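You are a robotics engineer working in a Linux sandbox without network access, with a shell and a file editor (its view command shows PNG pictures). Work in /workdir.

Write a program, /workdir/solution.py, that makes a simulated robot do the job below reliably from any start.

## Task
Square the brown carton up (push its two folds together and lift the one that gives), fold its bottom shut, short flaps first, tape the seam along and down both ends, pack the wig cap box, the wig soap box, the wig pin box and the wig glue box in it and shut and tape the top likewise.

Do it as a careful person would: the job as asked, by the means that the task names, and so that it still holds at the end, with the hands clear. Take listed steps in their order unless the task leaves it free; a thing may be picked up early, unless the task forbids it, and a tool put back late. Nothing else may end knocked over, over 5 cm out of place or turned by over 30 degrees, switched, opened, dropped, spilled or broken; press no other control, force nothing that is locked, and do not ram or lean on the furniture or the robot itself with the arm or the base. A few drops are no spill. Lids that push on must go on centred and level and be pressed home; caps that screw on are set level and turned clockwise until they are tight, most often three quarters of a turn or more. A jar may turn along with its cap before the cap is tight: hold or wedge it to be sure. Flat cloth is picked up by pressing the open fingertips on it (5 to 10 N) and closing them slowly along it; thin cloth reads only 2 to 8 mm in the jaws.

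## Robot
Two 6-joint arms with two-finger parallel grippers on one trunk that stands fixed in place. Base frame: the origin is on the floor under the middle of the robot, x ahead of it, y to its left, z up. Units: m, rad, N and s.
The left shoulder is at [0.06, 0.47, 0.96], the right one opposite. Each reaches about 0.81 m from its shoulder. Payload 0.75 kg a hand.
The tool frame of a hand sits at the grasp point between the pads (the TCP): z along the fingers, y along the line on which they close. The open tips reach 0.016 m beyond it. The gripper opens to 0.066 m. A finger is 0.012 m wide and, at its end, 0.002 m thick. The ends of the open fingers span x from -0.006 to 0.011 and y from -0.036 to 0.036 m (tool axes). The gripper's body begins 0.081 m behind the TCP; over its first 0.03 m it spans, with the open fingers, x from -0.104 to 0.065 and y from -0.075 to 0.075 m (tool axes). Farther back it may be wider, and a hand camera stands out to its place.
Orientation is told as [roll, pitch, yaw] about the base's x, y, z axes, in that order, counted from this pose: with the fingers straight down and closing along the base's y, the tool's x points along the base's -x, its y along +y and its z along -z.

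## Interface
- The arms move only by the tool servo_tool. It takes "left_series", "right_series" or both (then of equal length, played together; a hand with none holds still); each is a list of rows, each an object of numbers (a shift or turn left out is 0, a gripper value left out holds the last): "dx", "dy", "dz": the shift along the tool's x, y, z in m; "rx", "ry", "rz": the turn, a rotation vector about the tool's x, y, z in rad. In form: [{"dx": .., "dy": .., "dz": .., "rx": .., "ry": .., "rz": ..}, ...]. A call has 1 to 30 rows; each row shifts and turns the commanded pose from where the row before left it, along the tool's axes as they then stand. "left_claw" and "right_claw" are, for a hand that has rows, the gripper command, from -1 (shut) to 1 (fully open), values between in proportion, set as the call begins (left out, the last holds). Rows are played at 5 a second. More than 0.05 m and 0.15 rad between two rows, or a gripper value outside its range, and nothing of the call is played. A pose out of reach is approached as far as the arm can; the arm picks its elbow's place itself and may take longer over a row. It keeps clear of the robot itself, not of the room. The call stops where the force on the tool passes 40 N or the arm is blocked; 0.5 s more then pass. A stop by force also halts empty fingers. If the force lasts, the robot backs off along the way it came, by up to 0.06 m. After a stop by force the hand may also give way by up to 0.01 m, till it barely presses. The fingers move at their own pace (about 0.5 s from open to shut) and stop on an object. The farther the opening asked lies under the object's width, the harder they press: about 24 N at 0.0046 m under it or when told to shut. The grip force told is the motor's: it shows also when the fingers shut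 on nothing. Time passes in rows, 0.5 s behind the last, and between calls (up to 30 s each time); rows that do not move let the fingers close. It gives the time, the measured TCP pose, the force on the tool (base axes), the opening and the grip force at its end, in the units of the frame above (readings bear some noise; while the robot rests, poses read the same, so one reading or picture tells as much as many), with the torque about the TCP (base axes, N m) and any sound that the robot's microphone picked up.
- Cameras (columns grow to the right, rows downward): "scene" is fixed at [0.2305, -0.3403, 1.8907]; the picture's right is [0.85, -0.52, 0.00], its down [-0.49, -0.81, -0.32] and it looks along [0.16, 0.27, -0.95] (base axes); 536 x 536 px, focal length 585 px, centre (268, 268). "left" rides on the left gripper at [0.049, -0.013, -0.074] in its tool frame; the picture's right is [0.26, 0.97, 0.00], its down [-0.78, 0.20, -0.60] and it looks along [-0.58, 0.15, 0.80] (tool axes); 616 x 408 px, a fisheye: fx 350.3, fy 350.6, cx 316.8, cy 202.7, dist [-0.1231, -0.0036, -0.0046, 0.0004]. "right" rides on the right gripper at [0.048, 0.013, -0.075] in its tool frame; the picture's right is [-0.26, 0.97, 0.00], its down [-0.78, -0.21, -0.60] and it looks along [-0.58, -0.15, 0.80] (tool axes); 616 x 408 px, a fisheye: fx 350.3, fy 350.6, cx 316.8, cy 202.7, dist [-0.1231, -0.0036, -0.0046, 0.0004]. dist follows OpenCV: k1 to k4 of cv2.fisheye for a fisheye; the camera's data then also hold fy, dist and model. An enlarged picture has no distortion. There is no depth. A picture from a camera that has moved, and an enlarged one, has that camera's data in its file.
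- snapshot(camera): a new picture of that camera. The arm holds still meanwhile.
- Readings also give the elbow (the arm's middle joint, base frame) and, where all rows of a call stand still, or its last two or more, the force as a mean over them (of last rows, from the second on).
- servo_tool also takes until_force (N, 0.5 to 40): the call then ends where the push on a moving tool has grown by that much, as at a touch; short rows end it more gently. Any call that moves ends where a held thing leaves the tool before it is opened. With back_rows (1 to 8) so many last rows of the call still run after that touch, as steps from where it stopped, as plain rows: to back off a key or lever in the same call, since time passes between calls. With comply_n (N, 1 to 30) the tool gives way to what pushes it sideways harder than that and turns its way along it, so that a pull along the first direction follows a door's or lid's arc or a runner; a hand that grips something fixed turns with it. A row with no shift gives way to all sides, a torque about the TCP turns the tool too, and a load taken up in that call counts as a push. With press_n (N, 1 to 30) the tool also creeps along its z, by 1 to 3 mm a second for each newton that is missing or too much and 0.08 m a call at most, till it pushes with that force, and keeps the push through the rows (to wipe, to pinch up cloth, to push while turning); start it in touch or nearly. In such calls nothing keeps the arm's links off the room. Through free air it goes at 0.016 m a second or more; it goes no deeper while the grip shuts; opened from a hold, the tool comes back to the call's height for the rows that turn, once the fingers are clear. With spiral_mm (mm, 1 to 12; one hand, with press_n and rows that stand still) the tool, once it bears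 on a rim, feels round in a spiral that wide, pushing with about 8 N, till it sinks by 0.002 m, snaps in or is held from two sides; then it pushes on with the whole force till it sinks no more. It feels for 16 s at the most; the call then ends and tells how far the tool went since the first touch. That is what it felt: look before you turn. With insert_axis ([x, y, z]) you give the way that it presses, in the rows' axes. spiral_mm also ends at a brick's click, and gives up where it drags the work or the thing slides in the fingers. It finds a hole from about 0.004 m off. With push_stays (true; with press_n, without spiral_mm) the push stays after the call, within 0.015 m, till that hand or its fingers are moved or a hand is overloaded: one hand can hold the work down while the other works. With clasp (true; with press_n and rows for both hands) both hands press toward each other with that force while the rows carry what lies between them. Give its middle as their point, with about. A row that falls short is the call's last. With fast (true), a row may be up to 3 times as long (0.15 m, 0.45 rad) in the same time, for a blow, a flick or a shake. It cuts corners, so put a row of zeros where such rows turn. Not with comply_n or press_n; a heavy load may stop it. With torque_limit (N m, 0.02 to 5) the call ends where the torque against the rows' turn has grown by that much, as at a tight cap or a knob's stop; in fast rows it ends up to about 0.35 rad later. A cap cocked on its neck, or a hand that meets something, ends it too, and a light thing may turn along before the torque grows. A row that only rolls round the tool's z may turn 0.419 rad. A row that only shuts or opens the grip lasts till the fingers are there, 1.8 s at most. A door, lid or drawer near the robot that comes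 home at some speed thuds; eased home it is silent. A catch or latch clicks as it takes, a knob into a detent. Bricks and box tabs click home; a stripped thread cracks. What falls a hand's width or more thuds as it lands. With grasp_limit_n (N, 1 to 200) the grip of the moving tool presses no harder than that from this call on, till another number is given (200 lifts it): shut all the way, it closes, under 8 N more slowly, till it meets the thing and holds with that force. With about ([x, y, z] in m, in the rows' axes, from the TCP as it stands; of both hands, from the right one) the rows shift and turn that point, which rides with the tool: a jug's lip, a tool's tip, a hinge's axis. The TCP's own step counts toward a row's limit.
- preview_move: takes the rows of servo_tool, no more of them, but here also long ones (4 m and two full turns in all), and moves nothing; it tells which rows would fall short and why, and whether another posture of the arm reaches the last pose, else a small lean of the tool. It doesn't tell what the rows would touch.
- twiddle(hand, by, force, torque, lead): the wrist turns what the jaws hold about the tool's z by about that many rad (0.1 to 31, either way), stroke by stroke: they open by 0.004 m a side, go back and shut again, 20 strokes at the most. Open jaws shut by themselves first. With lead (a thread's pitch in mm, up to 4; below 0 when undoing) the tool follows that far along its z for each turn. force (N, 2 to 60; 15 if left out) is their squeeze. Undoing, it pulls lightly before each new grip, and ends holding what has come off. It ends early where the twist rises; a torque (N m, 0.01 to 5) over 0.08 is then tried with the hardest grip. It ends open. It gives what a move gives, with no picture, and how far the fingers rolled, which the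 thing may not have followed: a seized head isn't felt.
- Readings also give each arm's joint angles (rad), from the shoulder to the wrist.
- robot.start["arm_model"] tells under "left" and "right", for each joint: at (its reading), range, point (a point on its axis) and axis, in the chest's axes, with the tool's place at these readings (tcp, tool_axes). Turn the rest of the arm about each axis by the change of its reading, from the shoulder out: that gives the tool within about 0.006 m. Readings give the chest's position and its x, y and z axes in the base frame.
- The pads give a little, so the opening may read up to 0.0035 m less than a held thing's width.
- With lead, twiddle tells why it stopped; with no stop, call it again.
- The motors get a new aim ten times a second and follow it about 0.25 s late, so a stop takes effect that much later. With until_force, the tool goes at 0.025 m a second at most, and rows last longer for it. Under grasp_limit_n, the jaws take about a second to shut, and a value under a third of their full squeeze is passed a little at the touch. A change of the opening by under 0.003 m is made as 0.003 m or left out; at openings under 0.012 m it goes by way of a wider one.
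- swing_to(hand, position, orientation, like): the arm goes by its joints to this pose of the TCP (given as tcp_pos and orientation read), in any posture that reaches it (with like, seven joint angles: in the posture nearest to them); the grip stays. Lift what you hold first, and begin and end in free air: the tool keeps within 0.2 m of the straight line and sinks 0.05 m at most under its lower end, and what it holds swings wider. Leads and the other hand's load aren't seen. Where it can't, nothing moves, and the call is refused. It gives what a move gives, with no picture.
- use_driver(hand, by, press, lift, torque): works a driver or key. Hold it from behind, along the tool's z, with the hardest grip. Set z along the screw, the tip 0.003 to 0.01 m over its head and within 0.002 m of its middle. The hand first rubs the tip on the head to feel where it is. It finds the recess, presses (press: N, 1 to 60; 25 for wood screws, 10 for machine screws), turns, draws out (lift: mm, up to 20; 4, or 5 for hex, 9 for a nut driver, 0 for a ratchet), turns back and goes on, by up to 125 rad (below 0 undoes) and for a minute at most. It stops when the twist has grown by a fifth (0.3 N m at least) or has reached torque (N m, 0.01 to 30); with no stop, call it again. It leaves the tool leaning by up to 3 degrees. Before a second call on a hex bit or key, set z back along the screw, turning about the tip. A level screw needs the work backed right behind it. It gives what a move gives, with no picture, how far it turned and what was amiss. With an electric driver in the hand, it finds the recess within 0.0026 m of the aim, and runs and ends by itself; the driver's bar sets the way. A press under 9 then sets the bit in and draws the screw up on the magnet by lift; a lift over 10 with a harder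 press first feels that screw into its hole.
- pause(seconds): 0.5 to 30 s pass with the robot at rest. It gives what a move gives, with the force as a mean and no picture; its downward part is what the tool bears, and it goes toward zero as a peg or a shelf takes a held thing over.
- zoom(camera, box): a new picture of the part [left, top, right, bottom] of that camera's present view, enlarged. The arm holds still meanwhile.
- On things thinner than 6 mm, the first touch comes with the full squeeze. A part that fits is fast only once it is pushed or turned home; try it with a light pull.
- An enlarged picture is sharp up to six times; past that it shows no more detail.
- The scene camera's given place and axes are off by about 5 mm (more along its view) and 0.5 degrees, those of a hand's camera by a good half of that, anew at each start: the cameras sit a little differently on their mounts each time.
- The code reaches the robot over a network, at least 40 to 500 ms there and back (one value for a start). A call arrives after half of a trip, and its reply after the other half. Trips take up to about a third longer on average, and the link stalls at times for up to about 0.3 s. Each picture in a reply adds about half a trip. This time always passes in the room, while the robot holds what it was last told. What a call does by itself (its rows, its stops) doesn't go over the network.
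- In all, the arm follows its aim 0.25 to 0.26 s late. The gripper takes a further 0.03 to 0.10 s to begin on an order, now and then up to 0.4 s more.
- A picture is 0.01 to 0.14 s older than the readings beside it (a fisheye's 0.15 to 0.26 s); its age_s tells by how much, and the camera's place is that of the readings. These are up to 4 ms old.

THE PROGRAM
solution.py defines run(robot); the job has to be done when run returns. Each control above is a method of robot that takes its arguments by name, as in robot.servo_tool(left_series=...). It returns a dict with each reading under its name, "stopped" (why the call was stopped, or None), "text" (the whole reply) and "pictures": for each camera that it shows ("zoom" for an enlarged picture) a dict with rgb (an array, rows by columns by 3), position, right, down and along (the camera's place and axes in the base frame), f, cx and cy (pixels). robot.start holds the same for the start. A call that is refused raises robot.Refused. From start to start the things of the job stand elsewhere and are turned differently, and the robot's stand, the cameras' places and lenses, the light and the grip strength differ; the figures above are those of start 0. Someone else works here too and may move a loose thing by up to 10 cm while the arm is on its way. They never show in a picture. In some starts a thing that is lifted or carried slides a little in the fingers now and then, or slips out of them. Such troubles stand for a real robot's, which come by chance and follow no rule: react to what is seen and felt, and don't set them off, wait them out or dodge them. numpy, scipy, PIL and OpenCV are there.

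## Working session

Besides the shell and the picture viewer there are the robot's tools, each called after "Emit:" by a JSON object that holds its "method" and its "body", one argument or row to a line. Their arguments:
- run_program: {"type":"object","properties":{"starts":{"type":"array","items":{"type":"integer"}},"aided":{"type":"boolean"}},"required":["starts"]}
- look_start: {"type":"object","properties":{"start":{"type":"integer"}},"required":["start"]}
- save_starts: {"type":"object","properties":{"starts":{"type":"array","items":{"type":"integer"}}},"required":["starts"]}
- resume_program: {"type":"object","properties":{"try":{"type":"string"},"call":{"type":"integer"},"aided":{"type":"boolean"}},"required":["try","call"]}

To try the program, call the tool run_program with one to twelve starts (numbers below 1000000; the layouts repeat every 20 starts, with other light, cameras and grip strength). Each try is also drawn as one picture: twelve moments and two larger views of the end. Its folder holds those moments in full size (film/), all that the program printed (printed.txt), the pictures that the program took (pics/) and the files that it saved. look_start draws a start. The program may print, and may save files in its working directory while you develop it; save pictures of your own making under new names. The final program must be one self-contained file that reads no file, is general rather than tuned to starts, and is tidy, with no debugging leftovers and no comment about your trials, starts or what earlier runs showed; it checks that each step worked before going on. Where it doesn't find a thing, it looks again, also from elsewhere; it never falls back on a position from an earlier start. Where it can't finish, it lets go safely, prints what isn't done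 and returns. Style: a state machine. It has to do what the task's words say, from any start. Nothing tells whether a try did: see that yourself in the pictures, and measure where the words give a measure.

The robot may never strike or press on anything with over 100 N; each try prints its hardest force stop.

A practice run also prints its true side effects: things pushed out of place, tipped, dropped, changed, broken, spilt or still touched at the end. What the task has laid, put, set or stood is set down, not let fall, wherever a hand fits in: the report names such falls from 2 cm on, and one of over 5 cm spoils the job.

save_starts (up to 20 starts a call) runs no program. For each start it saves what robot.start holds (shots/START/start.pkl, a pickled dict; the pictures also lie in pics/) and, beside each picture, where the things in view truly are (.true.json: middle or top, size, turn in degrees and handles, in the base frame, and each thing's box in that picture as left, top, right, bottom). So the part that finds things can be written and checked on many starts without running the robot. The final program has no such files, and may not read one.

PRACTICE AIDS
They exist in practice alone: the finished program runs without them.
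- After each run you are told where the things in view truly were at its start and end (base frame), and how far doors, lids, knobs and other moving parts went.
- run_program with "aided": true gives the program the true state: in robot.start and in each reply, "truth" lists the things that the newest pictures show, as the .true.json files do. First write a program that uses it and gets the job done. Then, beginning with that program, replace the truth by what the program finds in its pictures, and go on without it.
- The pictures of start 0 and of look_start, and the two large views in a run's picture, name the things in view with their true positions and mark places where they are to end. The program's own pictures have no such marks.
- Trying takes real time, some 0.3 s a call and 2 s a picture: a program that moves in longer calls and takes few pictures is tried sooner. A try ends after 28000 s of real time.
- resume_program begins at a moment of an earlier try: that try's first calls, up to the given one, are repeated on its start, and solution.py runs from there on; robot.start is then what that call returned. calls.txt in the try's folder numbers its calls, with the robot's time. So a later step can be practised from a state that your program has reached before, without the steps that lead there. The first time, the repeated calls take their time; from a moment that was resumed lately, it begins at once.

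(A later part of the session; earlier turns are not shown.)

```bash
cd /workdir && cat src/r_pack.py src/s_job.py
```

```text
# ---------------------------------------------------------------- turning the carton over and packing it

CLASP, CLASP_SPAN = 8.0, 0.052
SLOTS = dict(zip(BOXES, ((0.0, 0.0), (0.067, 0.0), (-0.065, 0.0), (0.0, 0.034))))
FLOOR = CARD - HEIGHT / 2
SPREAD, GENTLE = rad(-35), 10


def box_hold(size, lean, roll):
    """The tool in the frame of a box (x across it, y along it), leaning toward the box's -y and rolled toward its -x."""
    R = rot(Y, -roll) @ rot(X, lean) @ aim(-Z, -X)
    return tip_pose(np.array([0, 0.008, size[2] / 2 - 0.014]), R)


def box_rim(size):
    return np.array([(i, j, h) for i in (-1, 1) for j in (-1, 0, 1) for h in (-1, 1)]) * size / 2


class Packer(Taper):

    def shift_carton(self, place, heading):
        """Take the standing carton by two opposite corners, each between the open fingers of a hand, and slide it to a place."""
        k = self.carton
        lag = np.clip(0.4 * (heading - k.heading()), -rad(6), rad(6))
        goal = pose([place[0], place[1], k.T[2, 3]], rot(Z, heading + lag))
        self.maybe += [k.at(blend(k.T, goal, 0.5)), k.at(goal)]
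        stops = [(k, 0.03)] + [(k.at(blend(k.T, goal, share)), 0) for share in np.linspace(0, 1, 5)] + [(k.at(goal), 0.03)]
        height = np.clip(TABLE + 0.075 - k.T[2, 3], -0.02, 0.025)
        scene = [([], state.blocks()) for state, _ in stops]

        def contact(hand, state, out, slant, bearing, spin):
            side = np.clip(bearing - state.heading(), rad(25), rad(68))
            inward = -SIDE[hand] * np.array([np.cos(side), np.sin(side), 0])
            between = SIDE[hand] * np.array([HALF - 0.028 * np.sin(side), WIDTH / 2 + CARD - 0.028 * np.cos(side), 0]) + height * Z
            fingers = inward * np.cos(slant) - Z * np.sin(slant)
            R = aim(fingers, np.cross(Z, fingers)) @ rot(Z, spin)
            return state.T @ tip_pose(between - out * inward, R, 0.005 * np.sign(inward @ R[:, 0]))

        ways = {}
        for hand in HANDS:
            keys = [(slant, bearing, spin) for slant in (30, 40, 50) for bearing in (60, 80) for spin in (0, 180)]
            options = [(key, ((key[0] - 40) / 20) ** 2, [contact(hand, *stop, *rad(key)) for stop in stops]) for key in keys]
            ways[hand] = choose(hand, options, hand_balls(hand, 0.06), self.fixed(), lambda key: scene, self.body[hand].joints)
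        for way in ways.values():
            self.enter(way, 0.06)
        squeeze = [unit((b[:3, 3] - a[:3, 3]) * [1, 1, 0]) * 3.0 for a, b in zip(ways["left"].path, ways["right"].path)]
        self.body.move(0.05, push={hand: SIDE[hand] * squeeze[1] for hand in HANDS}, **{hand: way.path[1] for hand, way in ways.items()})
        self.check("clasped")
        self.body.move(0.08, push={hand: SIDE[hand] * np.array(squeeze[2:-1]) for hand in HANDS}, **{hand: way.path[2:-1] for hand, way in ways.items()})
        self.check("slid")
        self.body.move(0.08, push={hand: 0 * Z for hand in HANDS}, **{hand: way.path[-1] for hand, way in ways.items()})
        self.carton = k.at(goal @ pose(R=rot(Z, -lag)))

    def tip_over(self, place):
        """Clasp the long walls and give the taped carton a quarter turn, on its way from upside down to upright.

        The left fingertips bear head-on, so that they grip and drive; the right one bears aslant, so that it slides.
        """
        k = self.carton
        across, middle = k.T[:3, 1], np.array([0, 0, -0.016])
        turns, lifts = rad([0, 0, 0, 15, 30, 45, 60, 75, 90, 90, 90]), [0, 0, 0.012, 0.018, 0.02, 0.02, 0.02, 0.02, 0.016, 0, 0]

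        def stages(sense):
            return [(k.on_table(k.T[:3, :3] @ rot(Y, sense * turn), k.T[:2, 3] + (place - k.T[:2, 3]) * turn / turns[-1], lift), sense * turn, out)
                    for turn, lift, out in zip(turns, lifts, [0.025] + [0] * 9 + [0.025])]

        def contact(state, hand, R, out):
            edge = 0.005 * np.sign(-SIDE[hand] * across @ R[:, 0])
            return tip_pose(apply(state.T, middle + SIDE[hand] * (WIDTH / 2 + CARD + out) * Y), R, edge)

        def driver(turn, slant, begin):
            fingers = -across * np.cos(slant) - Z * np.sin(slant)
            return rot(across, turn - begin) @ aim(fingers, np.cross(Z, fingers))

        def prop(turn, slant, aside, spin):
            fingers = rot(Z, aside) @ across * np.cos(slant) - Z * np.sin(slant)
            return aim(fingers, np.cross(Z, fingers)) @ rot(Z, spin)

        def plan(hand, axes, width, keys, stops):
            scene = [([], state.blocks()) for state, _, _ in stops]
            options = [(key, cost, [contact(state, hand, axes(turn, *rad(key)), out) for state, turn, out in stops]) for key, cost in keys]
            return choose(hand, options, hand_balls(hand, width), self.fixed(), lambda key: scene, self.body[hand].joints)

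        stops = {sense: stages(sense) for sense in (1, -1) if sense * k.T[2, 0] < 0.5}
        drivers = {sense: plan("left", driver, CLASP_SPAN, [((8, sense * begin), 0) for begin in (60, 75, 90)], stops[sense]) for sense in stops}
        sense = min(drivers, key=lambda sense: drivers[sense].cost)
        props = [((slant, aside, spin), ((slant - 40) / 25) ** 2 + (aside / 20) ** 2) for slant in (35, 45, 55) for aside in (0, -12, -24) for spin in (0, 180)]
        ways = {"left": drivers[sense], "right": plan("right", prop, 0.0, props, stops[sense])}
        self.enter(ways["left"], CLASP_SPAN)
        self.enter(ways["right"], 0.0)
        turned = stops[sense][-1][0]
        self.maybe.append(turned if k.stands() else turned.flipped().facing(SEAM))

        def run(speed, stretch, push=None):
            self.body.move(speed, push=push, **{hand: way.path[stretch] for hand, way in ways.items()})
            self.check(str(stretch))

        run(0.04, 1, {hand: -SIDE[hand] * CLASP * across for hand in HANDS})
        run(0.1, slice(2, -2))
        run(0.04, -2)
        run(0.08, -1, {hand: 0 * Z for hand in HANDS})
        self.carton = self.maybe[-1]

    def spread_flaps(self):
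        """Bend both long flaps outward, to make room for the hand."""
        k = self.carton
        stations = np.array([(0.04, 0.115), (0.045, 0.05), (0.085, 0.048), (0.115, 0.035), (0.13, 0.012), (0.132, 0.11)])
        ways = {}
        for hand in ("right", "left"):
            tips = [np.array([0, SIDE[hand] * y, HEIGHT / 2 + z]) for y, z in stations]
            options = [((out, along, spin), ((out - 20) / 20) ** 2 + (along / 40) ** 2,
                        [k.T @ tip_pose(tip, rot(X, -SIDE[hand] * rad(out)) @ rot(Y, rad(along)) @ DOWN @ rot(Z, rad(spin))) for tip in tips])
                       for out in (15, 25) for along in (-30, -15, 0) for spin in (90, 270)]
            mate = [arm_blocks("right", q, 0) for q in ways["right"].q] if ways else [[]] * len(stations)
            scene = [(k.blocks(but=[("front", "upper"), ("back", "upper")]) + blocks, []) for blocks in mate]
            ways[hand] = choose(hand, options, hand_balls(hand, 0), self.fixed(), lambda key: scene, self.body[hand].joints)
        for way in ways.values():
            self.enter(way, 0.0)
        self.body.move(0.1, **{hand: way.path[1] for hand, way in ways.items()})
        self.check("inside")
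        self.body.move(0.07, **{hand: way.path[2:5] for hand, way in ways.items()})
        self.check("spread")
        self.body.move(0.12, **{hand: way.path[5] for hand, way in ways.items()})
        self.carton = k.folded(("front", "back"), SPREAD)

    def pick_box(self, name):
        """Take a box by its long sides and lift it."""
        size, arm = 2 * self.things[name][1][[1, 0, 2]], self.body["right"]
        width = min(size[0] + 0.022, JAW)
        options = [((lean, roll), ((lean - 18) / 15) ** 2 + (roll / 12) ** 2,
                    [shifted(self.things[name][0] @ pose(R=rot(Z, turn)) @ box_hold(size, rad(lean), rad(roll)), rise * Z) for rise in (0.06, 0)])
                   for turn in rad([90, -90]) for lean in (18, 26, 34) for roll in (-22, -15, -8, 0, 8, 15, 22)]
        self.pick = choose("right", options, hand_balls("right", width), TRUNK + self.carton.blocks(), None, arm.joints)
        self.enter(self.pick, width)
        self.body.move(0.08, right=shifted(self.pick.path[1], 0.026 * Z))
        self.body.settle("right", tries=1)
        if not self.stays(name, "right"):
            raise Trouble("the %s has been moved" % name)
        self.fumbled.add(name)
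        self.body.move(0.05, right=self.pick.path[1])
        if arm.miss()[2] > 0.006:
            raise Trouble("the fingers have come down on the %s" % name)
        self.bcheck(name, "down")
        self.body.grip(rows=5, limit=GENTLE, right=0.0)
        if abs(arm.width + 0.001 - size[0]) > 0.006:
            self.body.grip(rows=2, right=width)
            raise Trouble("the fingers aren't on the long sides of the %s" % name)
        del self.things[name]
        self.size, corners = size, box_rim(size)
        self.loads["right"] = np.c_[apply(inv(box_hold(size, rad(self.pick.key[0]), 0)), corners - 0.006 * np.sign(corners)), np.full(len(corners), 0.006)]
        self.body.move(0.12, right=self.pick.path[0])
        self.bcheck(name, "lifted")

    def release_box(self):
        self.body.grip(rows=2, right=self.body["right"].width + 0.012)
        self.loads["right"] = NO_LOAD

    def return_box(self):
        """Set the held box down where it was taken."""
        self.enter(self.pick)
        self.body.move(0.06, right=shifted(self.pick.path[1], 0.002 * Z))
        self.release_box()
        self.body.move(0.12, right=self.pick.path[0])

    def stow_box(self, name):
        """Lower the held box into the middle of the carton, move it over to its place and let go."""
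        size, (slot, level), k, pick = self.size, SLOTS[name], self.carton, self.pick
        hold, corners = box_hold(size, rad(pick.key[0]), 0), box_rim(size)
        aside = min(WIDTH / 2 - size[1] / 2 - 0.011, 0.018)
        roll = np.sign(slot) * rad(22)

        def held(x, y, z, lean, roll=0.0):
            R = box_hold(size, rad(lean), roll)[:3, :3] @ hold[:3, :3].T
            return k.T @ pose([x, y, FLOOR + z - (corners @ R[2]).min()], R) @ hold

        def lowering(lean, more):
            inside = [held(0, aside, 0.07, lean + more / 4), held(slot * 0.9, aside, 0.045, lean, roll)] if slot else [held(0, aside, level + 0.035, lean + more / 6)]
            return [held(0, 0, 0.185, lean + more), held(0, aside / 2, 0.12, lean + more * 0.7)] + inside + [held(slot, aside, level + 0.007, lean, roll)]

        options = [((lean, more), ((lean - pick.key[0]) / 12) ** 2 + (more / 15) ** 2, lowering(lean, more)) for lean in (10, 14, 18, 22, 26) for more in (0, 8, 16)]
        scene = [(k.blocks(), [])] * len(options[0][2])
        way = choose("right", options, hand_balls("right", size[0]), self.fixed(), lambda key: scene, self.body["right"].joints, 0.012)
        self.enter(way)
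        self.bcheck(name, "over")
        self.body.move(0.1, right=way.path[1:-1])
        self.bcheck(name, "in")
        if np.linalg.norm(self.body["right"].miss()) > 0.012:
            raise Trouble("the %s has caught on the carton" % name)
        self.body.move(0.06, right=way.path[-1])
        self.bcheck(name, "low")
        self.release_box()
        self.fumbled.discard(name)
        self.bcheck(name, "let go")
        self.body.move(0.15, right=way.path[-2::-1])
        self.bcheck(name, "out")

    def lies_inside(self, name):
        """Whether a look from above shows a box in the carton."""
        k = self.carton
        self.watch("right", k.T[:3, 3], [(0, -0.04, 0.3), (-0.03, -0.07, 0.3), (0, -0.1, 0.28)])
        if not self.found(name, [Colours(view) for view in self.views("right")], TRAY_FLOOR + SLOTS[name][1]):
            return False
        inside = distances(self.things[name][0][:3, 3], [(k.T, np.array([LENGTH, WIDTH, 2 * HEIGHT]) / 2)]) < 0
        if inside:
            del self.things[name]
        return inside


# ---------------------------------------------------------------- the job as a state machine

TAPING, PACKING = (0.39, 0.105), (0.39, 0.0)
PATIENCE = {"survey": 2, "look": 45, "drag": 3, "square_up": 4, "stand_up": 3, "shift": 7, "short_flaps": 3, "long_flaps": 3,
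            "fetch": 5, "tape": 3, "put_back": 6, "inspect": 6, "turn_over": 6, "spread": 4, "pack": 10, "count": 10,
            "set_down": 4, "retreat": 12}


class Job(Packer):
    """Each state is a method that does one step and names the next state; a step that fails leads to "retreat"."""

    def __init__(self, robot):
        super().__init__(robot)
        self.taped, self.unpacked, self.visits = 0, list(BOXES), Counter()
        self.state, self.failed, self.gun_astray = "survey", None, False

    def may(self, state):
        return self.visits[state, self.taped] < PATIENCE[state]

    def run(self):
        trouble = None
        while self.state != "done" and self.may(self.state):
            state = self.state
            self.visits[state, self.taped] += 1
            self.entering(state)
            try:
                self.state = getattr(self, state)() or "look"
            except (Trouble, self.robot.Refused) as error:
                trouble, self.failed, self.state = error, state, "retreat"
                self.note("TROUBLE", error)
        if self.state != "done":
            self.give_up(trouble)

    def give_up(self, trouble):
        """Put down what is held, take the hands clear and tell what is left to do."""
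        for step in (self.retreat, self.set_down, self.put_back, self.clear_hands):
            try:
                step()
            except (Trouble, self.robot.Refused) as error:
                trouble = error
        left = ["shutting and taping the bottom"][self.taped:] + ["packing the " + name for name in self.unpacked]
        left += ["shutting and taping the top"] * (self.taped < 2) + ["putting the tape gun back"] * self.gun_astray
        print("Stopped before %r (last trouble: %s). Not done: %s." % (self.state, trouble, ", ".join(left)))

    def clear_hands(self):
        for hand in HANDS if self.carton else ():
            self.park(hand)

    def station(self):
        """The place and heading at which the standing carton is to be worked on next, and how far off it may be."""
        packing = self.carton.floored() and self.unpacked
        place, heading, slack = (PACKING, 0.0, (0.02, rad(10))) if packing else (TAPING, SEAM, (0.018, rad(9)))
        return self.free_place(place, heading), heading, np.array(slack) / (2 if self.failed else 1)

    def next_step(self):
        """The state that the carton, as last seen, calls for."""
        k = self.carton
        if abs(k.T[2, 1]) > 0.9:
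            if k.corner < rad(12) and self.flat_shift().any() and self.may("drag"):
                return "drag"
            return "square_up" if k.corner < rad(76) else "stand_up"
        if not k.stands():
            return "turn_over"
        if self.taped == 2:
            return "done"
        place, heading, slack = self.station()
        if ((np.linalg.norm(k.T[:2, 3] - place), abs(k.heading() - heading)) > slack).any() and self.may("shift"):
            return "shift"
        if self.taped and not k.floored():
            return "turn_over"
        long, short = k.flaps[[4, 6]], k.flaps[[5, 7]]
        if k.floored() and self.unpacked:
            return "spread" if long.max() > rad(-22) and self.may("spread") else "pack"
        if long.min() > rad(40):
            return "fetch"
        if long.max() > rad(14):
            return "spread"
        return "long_flaps" if short.min() > rad(81) else "short_flaps"

    # ---- the states

    def survey(self):
        self.take_stock()

    def look(self):
        self.find_carton()
        state, self.failed = self.next_step(), None
        return state

    def drag(self):
        self.drag_flat()

    def square_up(self):
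        self.square(self.visits["square_up", 0] - 1)

    def stand_up(self):
        self.turn_up(self.free_place(TAPING, SEAM))

    def shift(self):
        self.shift_carton(*self.station()[:2])

    def short_flaps(self):
        again = self.visits["short_flaps", self.taped] > 1
        self.fold_short(146 if self.taped else 157, 25 if again else 18 if self.taped else 8)

    def long_flaps(self):
        self.fold_long()

    def fetch(self):
        self.search(GUN)
        if not self.gun_astray:
            self.gun_home = self.things[GUN][0]
        self.fetch_gun()
        self.gun_astray = True
        self.measure_gun()
        if abs(self.pivot - PIVOT) > rad(14) or abs(self.pinch[0] - CHOKED[0]) > 0.018:
            raise Trouble("the gun sits badly in the fingers")
        return "put_back" if self.taped == 2 else "tape"

    def tape(self):
        self.lay_tape()
        return "put_back"

    def put_back(self):
        if self.holds("left"):
            self.measure_gun()
            self.return_gun()
            self.search(GUN)
            far, turn = gap(self.things[GUN][0], self.gun_home)
            self.gun_astray = bool(far > 0.04 or turn > rad(25))
        return "inspect"

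    def inspect(self):
        views = self.find_carton(FACING_ENDS)
        if self.carton.stands() and self.carton.shut():
            shares = tape_shares(views, self.carton)
            self.note("tape", shares)
            if (shares > (0.6, 0.85, 0.6)).all():
                self.taped = 2 if self.carton.floored() else 1
        return "fetch" if self.taped == 2 and self.gun_astray else self.next_step()

    def turn_over(self):
        self.tip_over(self.free_place(TAPING, SEAM) + [0.01, 0])

    def spread(self):
        self.spread_flaps()

    def pack(self):
        name = self.unpacked[0]
        self.search(name)
        self.pick_box(name)
        self.stow_box(name)
        return "count"

    def count(self):
        if self.lies_inside(self.unpacked[0]):
            self.unpacked.pop(0)
        self.follow_carton("left")
        return self.next_step() if self.unpacked else "look"

    def set_down(self):
        if self.holds("right"):
            self.return_box()

    def retreat(self):
        if self.carton is None:
            return "survey"
        self.body.ease(*HANDS)
        boxed = self.holds("right")
        for hand in HANDS:
            if self.holds(hand) and self.body[hand].width < 0.014:
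                self.loads[hand] = NO_LOAD
            self.draw_back(hand)
        if self.holds("left"):
            return "put_back"
        return "set_down" if self.holds("right") else "count" if boxed else "look"


def run(robot):
    Job(robot).run()
```

```bash
cd /workdir && cat src/m_survey.py src/g_colours.py src/f_edges.py
```

```text
# ---------------------------------------------------------------- looking round

LOOKOUTS = np.array([(0.3, -0.5, 2.4, 0.1, 0.6, -0.7), (-0.2, -0.4, 2.5, 0.4, 1.1, -1.1), (-0.2, 0.3, 1.1, 0.3, 1.3, -1.8),
                     (1.2, -0.1, 2.2, -1.1, 1.4, -1.0), (0.8, -0.2, 2.0, -0.9, 0.8, -0.4), (1.2, -0.2, 2.2, -0.7, 0.8, 0.3),
                     (0.8, 0.1, 1.8, 0.1, 1.0, 0.2), (0.2, -0.4, 2.0, 0.0, 1.1, -0.6)])
PARKED, RAISED, OVERHEAD = ({hand: np.array(offsets) * [1, SIDE[hand], 1] for hand in HANDS} for offsets in (
    ((-0.1, 0.3, 0.31), (-0.03, 0.33, 0.3), (-0.13, 0.33, 0.26)),
    ((-0.12, 0.2, 0.4), (-0.05, 0.24, 0.38), (-0.16, 0.24, 0.34)),
    ((-0.04, 0.07, 0.25), (-0.09, 0.04, 0.25), (0.0, 0.12, 0.23))))


def mirrored(hand, q):
    """A posture of the right arm, as the given arm takes it."""
    s = -SIDE[hand]
    return q * np.array([s, 1, 1, s, 1, s])


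def leaning_sheet(points):
    """The block of the leaflet that stands behind the work: the plane with the most spots on it."""
    points = points[distances(points, [block((0.45, -0.45, TABLE + 0.02), (1.05, 0.65, TABLE + 0.3))]) < 0]
    if len(points) < 100:
        return None
    a, b, c = points[np.random.default_rng(0).integers(len(points), size=(3, 300))]
    normals = unit(np.cross(b - a, c - a))
    on = (np.abs(points @ normals.T - (a * normals).sum(1)) < 0.005) & (np.abs(normals[:, 0]) > 0.3)
    points = points[on[:, on.sum(0).argmax()]]
    normal = np.linalg.svd(points - points.mean(0), full_matrices=False)[2][2]
    R = aim(normal, Z)
    left, right = np.percentile(points @ R[:, 0], (1, 99))
    foot = points.mean(0) - R[:, 1] * (points[:, 2].mean() - TABLE) / R[2, 1]
    middle = foot + R[:, 0] * ((left + right) / 2 - foot @ R[:, 0]) + 0.15 * R[:, 1]
    return pose(middle, R), np.array([(right - left) / 2 + 0.03, 0.15, 0.005])


class Surveyor(Bench):

    def views(self, *hands):
        self.robot.pause(seconds=0.5)
        return [View(self.robot.snapshot(camera=hand)["pictures"][hand], self.body[hand], self.gains[hand], self.arm(other(hand)))
                for hand in hands]

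    def calibrate(self):
        """Look over the table from many postures, and find the errors of the arms from what the pictures have in common."""
        self.gains = {hand: np.ones(3, np.float32) for hand in HANDS}
        views = self.views(*HANDS)
        for hand in HANDS:
            for q in mirrored(hand, LOOKOUTS) + [0.25 * (hand == "right"), 0, 0, 0, 0, 0]:
                self.body.swing(hand, forward(hand, q), q)
                views += self.views(hand)
        sightings = Sightings(views)
        errors, meeting = sightings.fit()
        self.note("calibrated", meeting, len(sightings.pairs), [(e * np.r_[[57.3] * 6, [1000] * 3, [57.3] * 3]).round(2) for e in errors.values()])
        if meeting < 500:
            raise Trouble("the pictures have too little in common to calibrate the arms by")
        self.body.correct(errors)
        self.mounts = {view.hand: view.mount for view in views}
        self.gains = {hand: white_balance([view for view in views if view.hand == hand]) for hand in HANDS}
        for view in views:
            view.errors, view.T, view.gains = errors[view.hand], view.placed(errors[view.hand]), self.gains[view.hand]
        return views, sightings.points(errors)

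    def take_stock(self):
        """Calibrate, and find the leaflet, the things on their trays and, roughly, the flat carton between them."""
        views, points = self.calibrate()
        self.dump("cal", views)
        sheet = leaning_sheet(points)
        self.things = {"leaflet": sheet} if sheet else {}
        colours = [Colours(view) for view in views]
        for name in HALVES:
            if not self.found(name, colours):
                self.search(name)
        self.gun_home = self.things[GUN][0]
        row = np.array([self.things[name][0][:3, 3] for name in BOXES]) * [1, 1, 0]
        along = np.linalg.svd(row - row.mean(0))[2][0]
        self.things["gun tray"] = shifted(self.gun_home, (TABLE + 0.005 - self.gun_home[2, 3]) * Z), np.array([0.17, 0.075, 0.005])
        self.things["order tray"] = pose(row.mean(0) + (TABLE + 0.005) * Z, aim(Z, np.cross(Z, along))), np.array([0.16, 0.075, 0.005])
        self.carton = Carton(pose(), rad(2)).on_table(LYING, (row.mean(0) + self.gun_home[:3, 3]) / 2)

    def watch(self, hand, target, offsets):
        """Bring a hand's camera to one of some offsets from a point, which then shows between the open fingers."""
        options = [((number, roll), number / 2, [pose(target + offset, aim(-offset, X) @ rot(Z, rad(roll)) @ rot(X, rad(-9))) @ inv(self.mounts[hand])])
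                   for number, offset in enumerate(np.array(offsets)) for roll in range(0, 360, 20)]
        self.enter(choose(hand, options, hand_balls(hand, JAW), self.obstacles(hand), None, self.body[hand].joints, 0.05), JAW)

    def park(self, hand, places=PARKED):
        """Take a hand out of the way, to where its camera sees the carton."""
        self.watch(hand, self.carton.T[:3, 3], places[hand])

    def found(self, name, colours, foot=TRAY_FLOOR):
        """Whether a thing shows in some views; its place is then noted."""
        taken = [self.things[GUN]] if name != GUN and GUN in self.things else []
        halves = [HALVES[name]] + [HALVES[name][[0, 2, 1]]] * (name in self.fumbled)
        fits = [(*fit_thing(colours, name, half, spot_thing(colours, name, half, foot, taken)), half) for half in halves]
        T, quality, _, half = max(fits, key=lambda fit: fit[2])
        self.tcheck(name, T, quality, colours)
        if quality < (0.35 if name == GUN else 0.12):
            return False
        self.things[name] = T, half
        return True

    def search(self, name):
        """Look for a thing from above: where it last was, and then all over its side of the table."""
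        hand = "left" if name == GUN else "right"
        last = [self.things[name][0][:3, 3]] if name in self.things else []
        for place in last + [np.array([0.43, y * SIDE[hand], TABLE]) for y in (0.3, 0.45, 0.1)]:
            self.watch(hand, place, OVERHEAD[hand] * (1.2 if name == GUN else 1))
            if self.found(name, [Colours(view) for view in self.views(hand)]):
                return
        raise Trouble("the %s isn't to be seen" % name)

    def stays(self, name, hand):
        """Whether a thing, seen from a hand that is about to take it, is still where it was noted."""
        T, half = self.things[name]
        colours = [Colours(view) for view in self.views(hand)]
        now, quality, _ = fit_thing(colours, name, half, T)
        self.tcheck(name, now, quality, colours)
        turn = wrap(np.arctan2(now[1, 0], now[0, 0]) - np.arctan2(T[1, 0], T[0, 0]), np.pi)
        return quality > 0.1 and gap(now, T)[0] < 0.009 and abs(turn) < rad(8)

    def find_carton(self, first=PARKED):
        """Look at the carton from both sides, and from higher up if need be; gives the views."""
        for places in (first, RAISED):
            for hand in HANDS:
                self.park(hand, places)
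            views = self.views(*HANDS)
            edges, fits = [Edges(view) for view in views], []
            guesses = [self.carton] + [guess for guess in self.maybe if guess is not self.carton]
            for reach, turn in ((0.03, rad(15)), (0.12, rad(36))):
                fits += [fit_carton(edges, guess, reach, turn) for guess in guesses]
                best = max(fits, key=lambda fit: fit[1])[0]
                if clearness(edges, best) > 0.085:
                    break
            self.kcheck(views, best, clearness(edges, best), fits)
            if clearness(edges, best) > 0.05:
                self.carton, self.maybe = best, [best]
                return views
        raise Trouble("the carton isn't to be seen")

    def follow_carton(self, hand):
        """Check with one parked hand that the carton still stands where it was seen."""
        edges = [Edges(view) for view in self.views(hand)]
        k = fit_carton(edges, self.carton, 0.02, rad(9))[0]
        self.kcheck([e.view for e in edges], k, clearness(edges, k), [])
        if clearness(edges, k) < 0.06 or gap(k.T, self.carton.T)[0] > 0.008:
            self.find_carton()


# ---------------------------------------------------------------- finding things by their colours

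GUN = "red tape gun"
BOXES = {"wig cap box": (0.1, 0.052, 0.034), "wig soap box": (0.085, 0.055, 0.032),
         "wig pin box": (0.075, 0.045, 0.028), "wig glue box": (0.09, 0.036, 0.03)}
TRAY_FLOOR = TABLE + 0.004
HALVES = {GUN: np.array([0.1535, 0.0625, 0.029]), **{name: np.array(size) / 2 for name, size in BOXES.items()}}
HANDLE = np.concatenate([SIGNS * half for half in ((60, 7, 13), (57, 10, 13), (57, 7, 16))]) / 1000 + [-0.0935, -0.0175, 0]
HUB = np.array([(37 + 37 * np.cos(a), 9 + 37 * np.sin(a), 27) for a in np.arange(20) * np.pi / 10]) / 1000


def over(value, softness=0.05):
    return np.clip(value / softness + 0.5, 0, 1)


class Colours:
    """How far each pixel of a view shows wood or card, the robot, tape, or the colour that marks one of the things."""

    def __init__(self, view):
        self.view, self.free = view, view.free().astype(np.float32)
        raw = blur(view.rgb.astype(np.float32), 0.7)
        red, green, blue = (np.log(raw * view.gains + 6) - np.log(WOOD + 6)).transpose(2, 0, 1)
        red = np.where(raw[..., 0] > 245, np.maximum(red, green), red)
        r, b = red - green, blue - green
        lit = over(raw.max(2) - 30, 15) * self.free
        self.marks = {name: lit * mark for name, mark in zip([GUN, *BOXES], (
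            over(r - 0.25) * over(b + 0.15) * over(0.75 * r - b),
            over(r - 0.08) * over(b - 0.18) * over(b - 0.75 * r) * over(r + 0.28 - b),
            over(-0.38 - r) * over(b - 0.05) * over(raw.max(2) - 70, 20),
            over(r + 0.15) * over(b - 0.55) * over(b - r - 0.33),
            over(-0.25 - b) * over(-0.18 * b - r)))}
        self.orange = lit * over(-0.2 - b) * (1 - self.marks["wig glue box"])
        self.plain = lit * over(0.12 - np.abs(r)) * over(0.17 - np.abs(b))
        self.dark = np.maximum(1 - lit, over(100 - raw.max(2), 30) * over(b - 0.12) * (1 - sum(self.marks.values()).clip(0, 1)))
        self.glare = over(raw[..., 0] - 238, 12) * over(raw[..., 1] - 222, 12)

    def weights(self, name):
        """How much each pixel speaks for lying within the outline of a thing."""
        own = self.marks[name]
        if name == GUN:
            return (own - 0.6 * (1 - own) * (1 - self.dark) * (1 - self.orange)).astype(np.float32)
        others = (sum(self.marks.values()) - own).clip(0, 1)
        return (0.6 * own + (1 - self.dark) * (1 - self.glare * (1 - own)) * (0.4 - 1.1 * self.plain - 0.7 * others)).astype(np.float32)


class Cover:
    """Sums of a view's weights within outlines."""

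    def __init__(self, picture, name):
        self.view = picture.view
        self.sums = np.pad(np.cumsum(np.dstack([picture.weights(name), picture.free]), 1), ((0, 0), (1, 0), (0, 0)))

    def within(self, points):
        """The sum within the outline of a convex solid, and the number of its pixels."""
        ring = self.view.outline(points)
        if not len(ring):
            return np.zeros(2)
        ring = np.clip(ring + [0.5, 0], 0, np.array(self.sums.shape[1::-1]) - 1)
        total = np.diff(ring[:, 1]) @ read_out(self.sums, (ring[None, 1:] + ring[None, :-1]) / 2)[0]
        return total * np.sign(np.diff(ring[:, 1]) @ (ring[1:, 0] + ring[:-1, 0]))


def solids(name, T, half, eye):
    """The convex parts of a thing that show its colour to an eye."""
    if name != GUN:
        return [apply(T, SIGNS * half)]
    return [apply(T, part) for part in [HANDLE] + [HUB] * bool((eye - apply(T, HUB[0])) @ T[:3, 2] > 0)]


def covered(covers, name, T, half):
    """The weights within a thing's outlines in some views, and the number of these pixels."""
    return sum((cover.within(part) for cover in covers for part in solids(name, T, half, cover.view.T[:3, 3])), np.zeros(2))


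def plan_places(z, step):
    x, y = np.meshgrid(np.arange(0.12, 0.9, step), np.arange(-0.7, 0.8, step), indexing="ij")
    return np.stack([x, y, np.full(x.shape, z)], -1)


def spot_thing(colours, name, half, foot, taken, step=0.004):
    """Where a thing that rests at some height roughly is, going by a plan of its colour outside of some blocks."""
    places = plan_places(foot + 2 * half[2], step)
    votes = seen = 0
    for picture in colours:
        view = picture.view
        weight = ((view.T[2, 3] - TABLE) / ((places - view.T[:3, 3]) ** 2).sum(-1)) ** 2
        mark, shown = read_out(np.dstack([picture.marks[name], 1 - picture.dark]).astype(np.float32), view.pixels(places)).transpose(2, 0, 1)
        votes, seen = votes + weight * mark, seen + weight * shown
    plan, found = (votes / (seen + 1) * (distances(places, taken) > 0.01)).astype(np.float32), []
    for heading in rad(np.arange(0, 360 if name == GUN else 180, 10)):
        shape = np.zeros((81, 81), np.float32)
        for part in solids(name, pose(R=rot(Z, heading)), half, Z):
            cv2.fillConvexPoly(shape, cv2.convexHull(np.round(part[:, 1::-1] / step + 40).astype(np.int32)), 1)
        match = cv2.filter2D(plan, -1, shape / shape.sum())
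        found.append((match.max(), pose(places.reshape(-1, 3)[match.argmax()] - half[2] * Z, rot(Z, heading))))
    return max(found, key=lambda top: top[0])[1]


def fit_thing(colours, name, half, guess):
    """The pose near a guess, at its height, in which a thing fits some views best; how well it does, and its weight in all."""
    covers = [Cover(picture, name) for picture in colours]

    def made(values):
        return pose(guess[:3, 3] + [values[0], values[1], 0], rot(Z, values[2]) @ guess[:3, :3])

    def score(values):
        return covered(covers, name, made(values), half)[0]

    covers = [cover for cover in covers if covered([cover], name, guess, half)[1] > 100]
    tries = sorted((shift + turn * Z for shift in grid(0.03, 0.015) for turn in rad([0] if name == GUN else range(-60, 91, 30))), key=score)
    T = made(max((climb(score, values, np.array([0.008, 0.008, rad(8)]), 5) for values in tries[-3:]), key=lambda fit: fit[1])[0])
    weight, pixels = covered(covers, name, T, half)
    return T, weight / (pixels + 300), weight


# ---------------------------------------------------------------- fitting outlines to the edges in pictures

DIRECTIONS = 12
COARSE, MIDDLING, FINE = 4.5, 2.2, 1.0


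class Edges:
    """How much more clearly than its neighbourhood each pixel of a view lies on an edge, by direction and coarseness."""

    def __init__(self, view):
        self.view = view
        picture = blur(np.log(view.rgb.astype(np.float32) + 15), 0.8)
        across, down = (cv2.Sobel(picture, -1, *order, scale=0.125) for order in ((1, 0), (0, 1)))
        free = view.free() > 0
        u, v = np.mgrid[-9:10, -9:10][::-1]
        self.maps = {size: [] for size in (COARSE, MIDDLING, FINE)}
        for angle in np.arange(DIRECTIONS) * np.pi / DIRECTIONS:
            c, s = float(np.cos(angle)), float(np.sin(angle))
            stroke = np.exp(-((u * c + v * s) / 4.0) ** 2 / 2 - ((v * c - u * s) / 0.5) ** 2 / 2).astype(np.float32)
            slope = cv2.filter2D(down * c - across * s, -1, stroke / stroke.sum())
            sharp = np.sqrt(((slope - 0.8 * blur(slope, 2.5)) ** 2).mean(2))
            clear = sharp ** 2 / (sharp ** 2 + 0.012 ** 2) * free
            for size, maps in self.maps.items():
                maps.append((blur(clear, 0.7 * size) - blur(clear, 3 * size) / np.maximum(blur(free.astype(np.float32), 3 * size), 0.2)) * free)
        self.maps = {size: np.pad(np.array(maps), ((0, 0), (1, 1), (1, 1))) for size, maps in self.maps.items()}

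    def support(self, points, steps, size, shifts):
        """The length in pixels of some short pieces of outline, and how much of it lies on edges for each shift.

        Pieces that cover each other count once.
        """
        middle, ahead = self.view.pixels(np.array([points, points + steps / 2])).astype(np.float32)
        length, way = 2 * np.linalg.norm(ahead - middle, axis=1), unit(ahead - middle).astype(np.float32)
        normal = way[:, ::-1] * np.float32([-1, 1])
        along, aside = (np.abs(axis @ middle.T - (axis * middle).sum(1, keepdims=True)) for axis in (way, normal))
        shared = np.clip((length + length[:, None]) / 2 - along, 0, np.minimum(length, length[:, None]))
        covered = (shared * np.clip(1.3 - aside / (2.5 * size), 0, 1) * (np.abs(way @ way.T) > 0.96)).sum(1)
        length = length ** 2 / (covered + 1e-6)
        maps = self.maps[size]
        at = np.clip(self.view.pixels(points + shifts[:, None]) + 1, 0, np.array(maps.shape[:0:-1]) - 1)
        at[..., 1] += np.round(np.arctan2(way[:, 1], way[:, 0]) / np.pi * DIRECTIONS) % DIRECTIONS * maps.shape[1]
        return length.sum(), read_out(maps.reshape(-1, maps.shape[2]), at) @ length


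def rims(blocks, eye, step=0.016):
    """The edges of flat blocks that face an eye, in short pieces: their middles, and the vectors along them."""
    points, steps = [], []
    for T, half in blocks:
        local = (eye - T[:3, 3]) @ T[:3, :3]
        face = np.sign(local[2]) * half[2] * T[:3, 2]
        for along, aside in ((0, 1), (1, 0)):
            count = int(2 * half[along] / step) + 1
            run = np.outer((2 * np.arange(count) + 1) / count - 1, half[along] * T[:3, along]) + T[:3, 3]
            side = np.sign(local[aside]) * half[aside] * T[:3, aside]
            lines = [face + side, face - side] + [side - face] * bool(abs(local[aside]) > half[aside])
            points += [run + line for line in lines]
            steps.append(np.tile(2 * half[along] / count * T[:3, along], (len(lines) * count, 1)))
    return np.concatenate(points), np.concatenate(steps)


def in_sight(points, eye, blocks):
    """Which points no flat block hides from an eye."""
    frames, halves = np.array([inv(T) for T, _ in blocks]), np.array([half for _, half in blocks])
    near = np.einsum("mij,nj->nmi", frames[:, :3, :3], points) + frames[:, :3, 3]
    way = np.einsum("mij,nj->nmi", frames[:, :3, :3], unit(eye - points))
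    far = -near[..., 2] / (way[..., 2] + 1e-9)
    within = (np.abs(near + far[..., None] * way)[..., :2] < halves[:, :2] + 0.0012).all(-1)
    return ~(within & (far > 0.0005)).any(1)


def outline_support(edges, blocks, size, shifts=np.zeros((1, 3))):
    """The length in sight of the blocks' outlines in some views, and how much of it lies on edges for each shift."""
    total, found = 0.0, np.zeros(len(shifts))
    for picture in edges:
        points, steps = rims(blocks, picture.view.T[:3, 3])
        seen = in_sight(points, picture.view.T[:3, 3], blocks)
        length, support = picture.support(points[seen], steps[seen], size, shifts)
        total, found = total + length, found + support
    return total, found


def climb(score, values, steps, rounds=3):
    """The values near the given ones that score best, found by trying steps that get smaller."""
    values, best = np.array(values, float), score(values)
    for scale in 0.5 ** np.arange(rounds):
        for _ in range(6):
            before = best
            for step in np.diag(steps * scale)[np.flatnonzero(steps)]:
                for trial in (values + step, values - step):
                    gained = score(trial)
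                    if gained > best:
                        values, best = trial, gained
                        break
            if best == before:
                break
    return values, best


def grid(reach, step):
    run = np.arange(-round(reach / step), round(reach / step) + 1) * step
    return np.array([(x, y, 0) for x in run for y in run])


def fit_carton(edges, guess, reach, turn):
    """The carton that fits some views best and rests on the table as a guess does, with its score."""
    def made(values):
        x, y, heading, corner = values[:4]
        return Carton(guess.T, corner, np.r_[guess.flaps[:4], values[4:]]).on_table(rot(Z, heading) @ guess.T[:3, :3], (x, y))

    def score(size):
        def scored(values):
            length, support = outline_support(edges, made(values).blocks(), size)
            return support[0] - 0.03 * length - 20 * np.abs(values - start)[3:].sum()
        return scored

    start = np.r_[guess.T[:2, 3], 0, guess.corner, guess.flaps[4:]]
    shifts, tops = grid(reach, 0.005), []
    for heading in np.linspace(-turn, turn, 2 * round(turn / rad(3)) + 1):
        values = start + heading * np.eye(8)[2]
        support = outline_support(edges, made(values).blocks(), COARSE, shifts)[1]
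        tops.append((support.max(), values + np.r_[shifts[support.argmax(), :2], np.zeros(6)]))
    steps = np.r_[0.003, 0.003, rad(2), rad(2) * (guess.corner > rad(5) and not guess.floored()), np.zeros(4)]
    values = max(tops, key=lambda top: top[0])[1]
    skews = np.outer((-5, 0, 5) if steps[3] else (0,), steps * np.eye(8)[3])
    values = max((climb(score(MIDDLING), values + skew, steps, 1) for skew in skews), key=lambda fit: fit[1])[0]
    for flap, most in ((4, 90), (6, 90), (5, 114), (7, 114)):
        if guess.stands() and not guess.shut() and (most == 90 or values[[4, 6]].min() < rad(35)):
            angles = np.outer(rad(np.arange(most, -55, -4)) - values[flap], np.eye(8)[flap])
            values, steps[flap] = max(values + angles, key=score(MIDDLING)), rad(3)
    if values[[4, 6]].min() > rad(66):
        values[[4, 6]], steps[4:] = np.pi / 2, 0
    values, best = climb(score(FINE), climb(score(MIDDLING), values, steps, 1)[0], 0.6 * steps, 2)
    return made(values), best


def clearness(edges, carton):
    """How clearly a carton's outline shows in some views."""
    length, support = outline_support(edges, carton.blocks(), FINE)
    return support[0] / (length + 100)
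```

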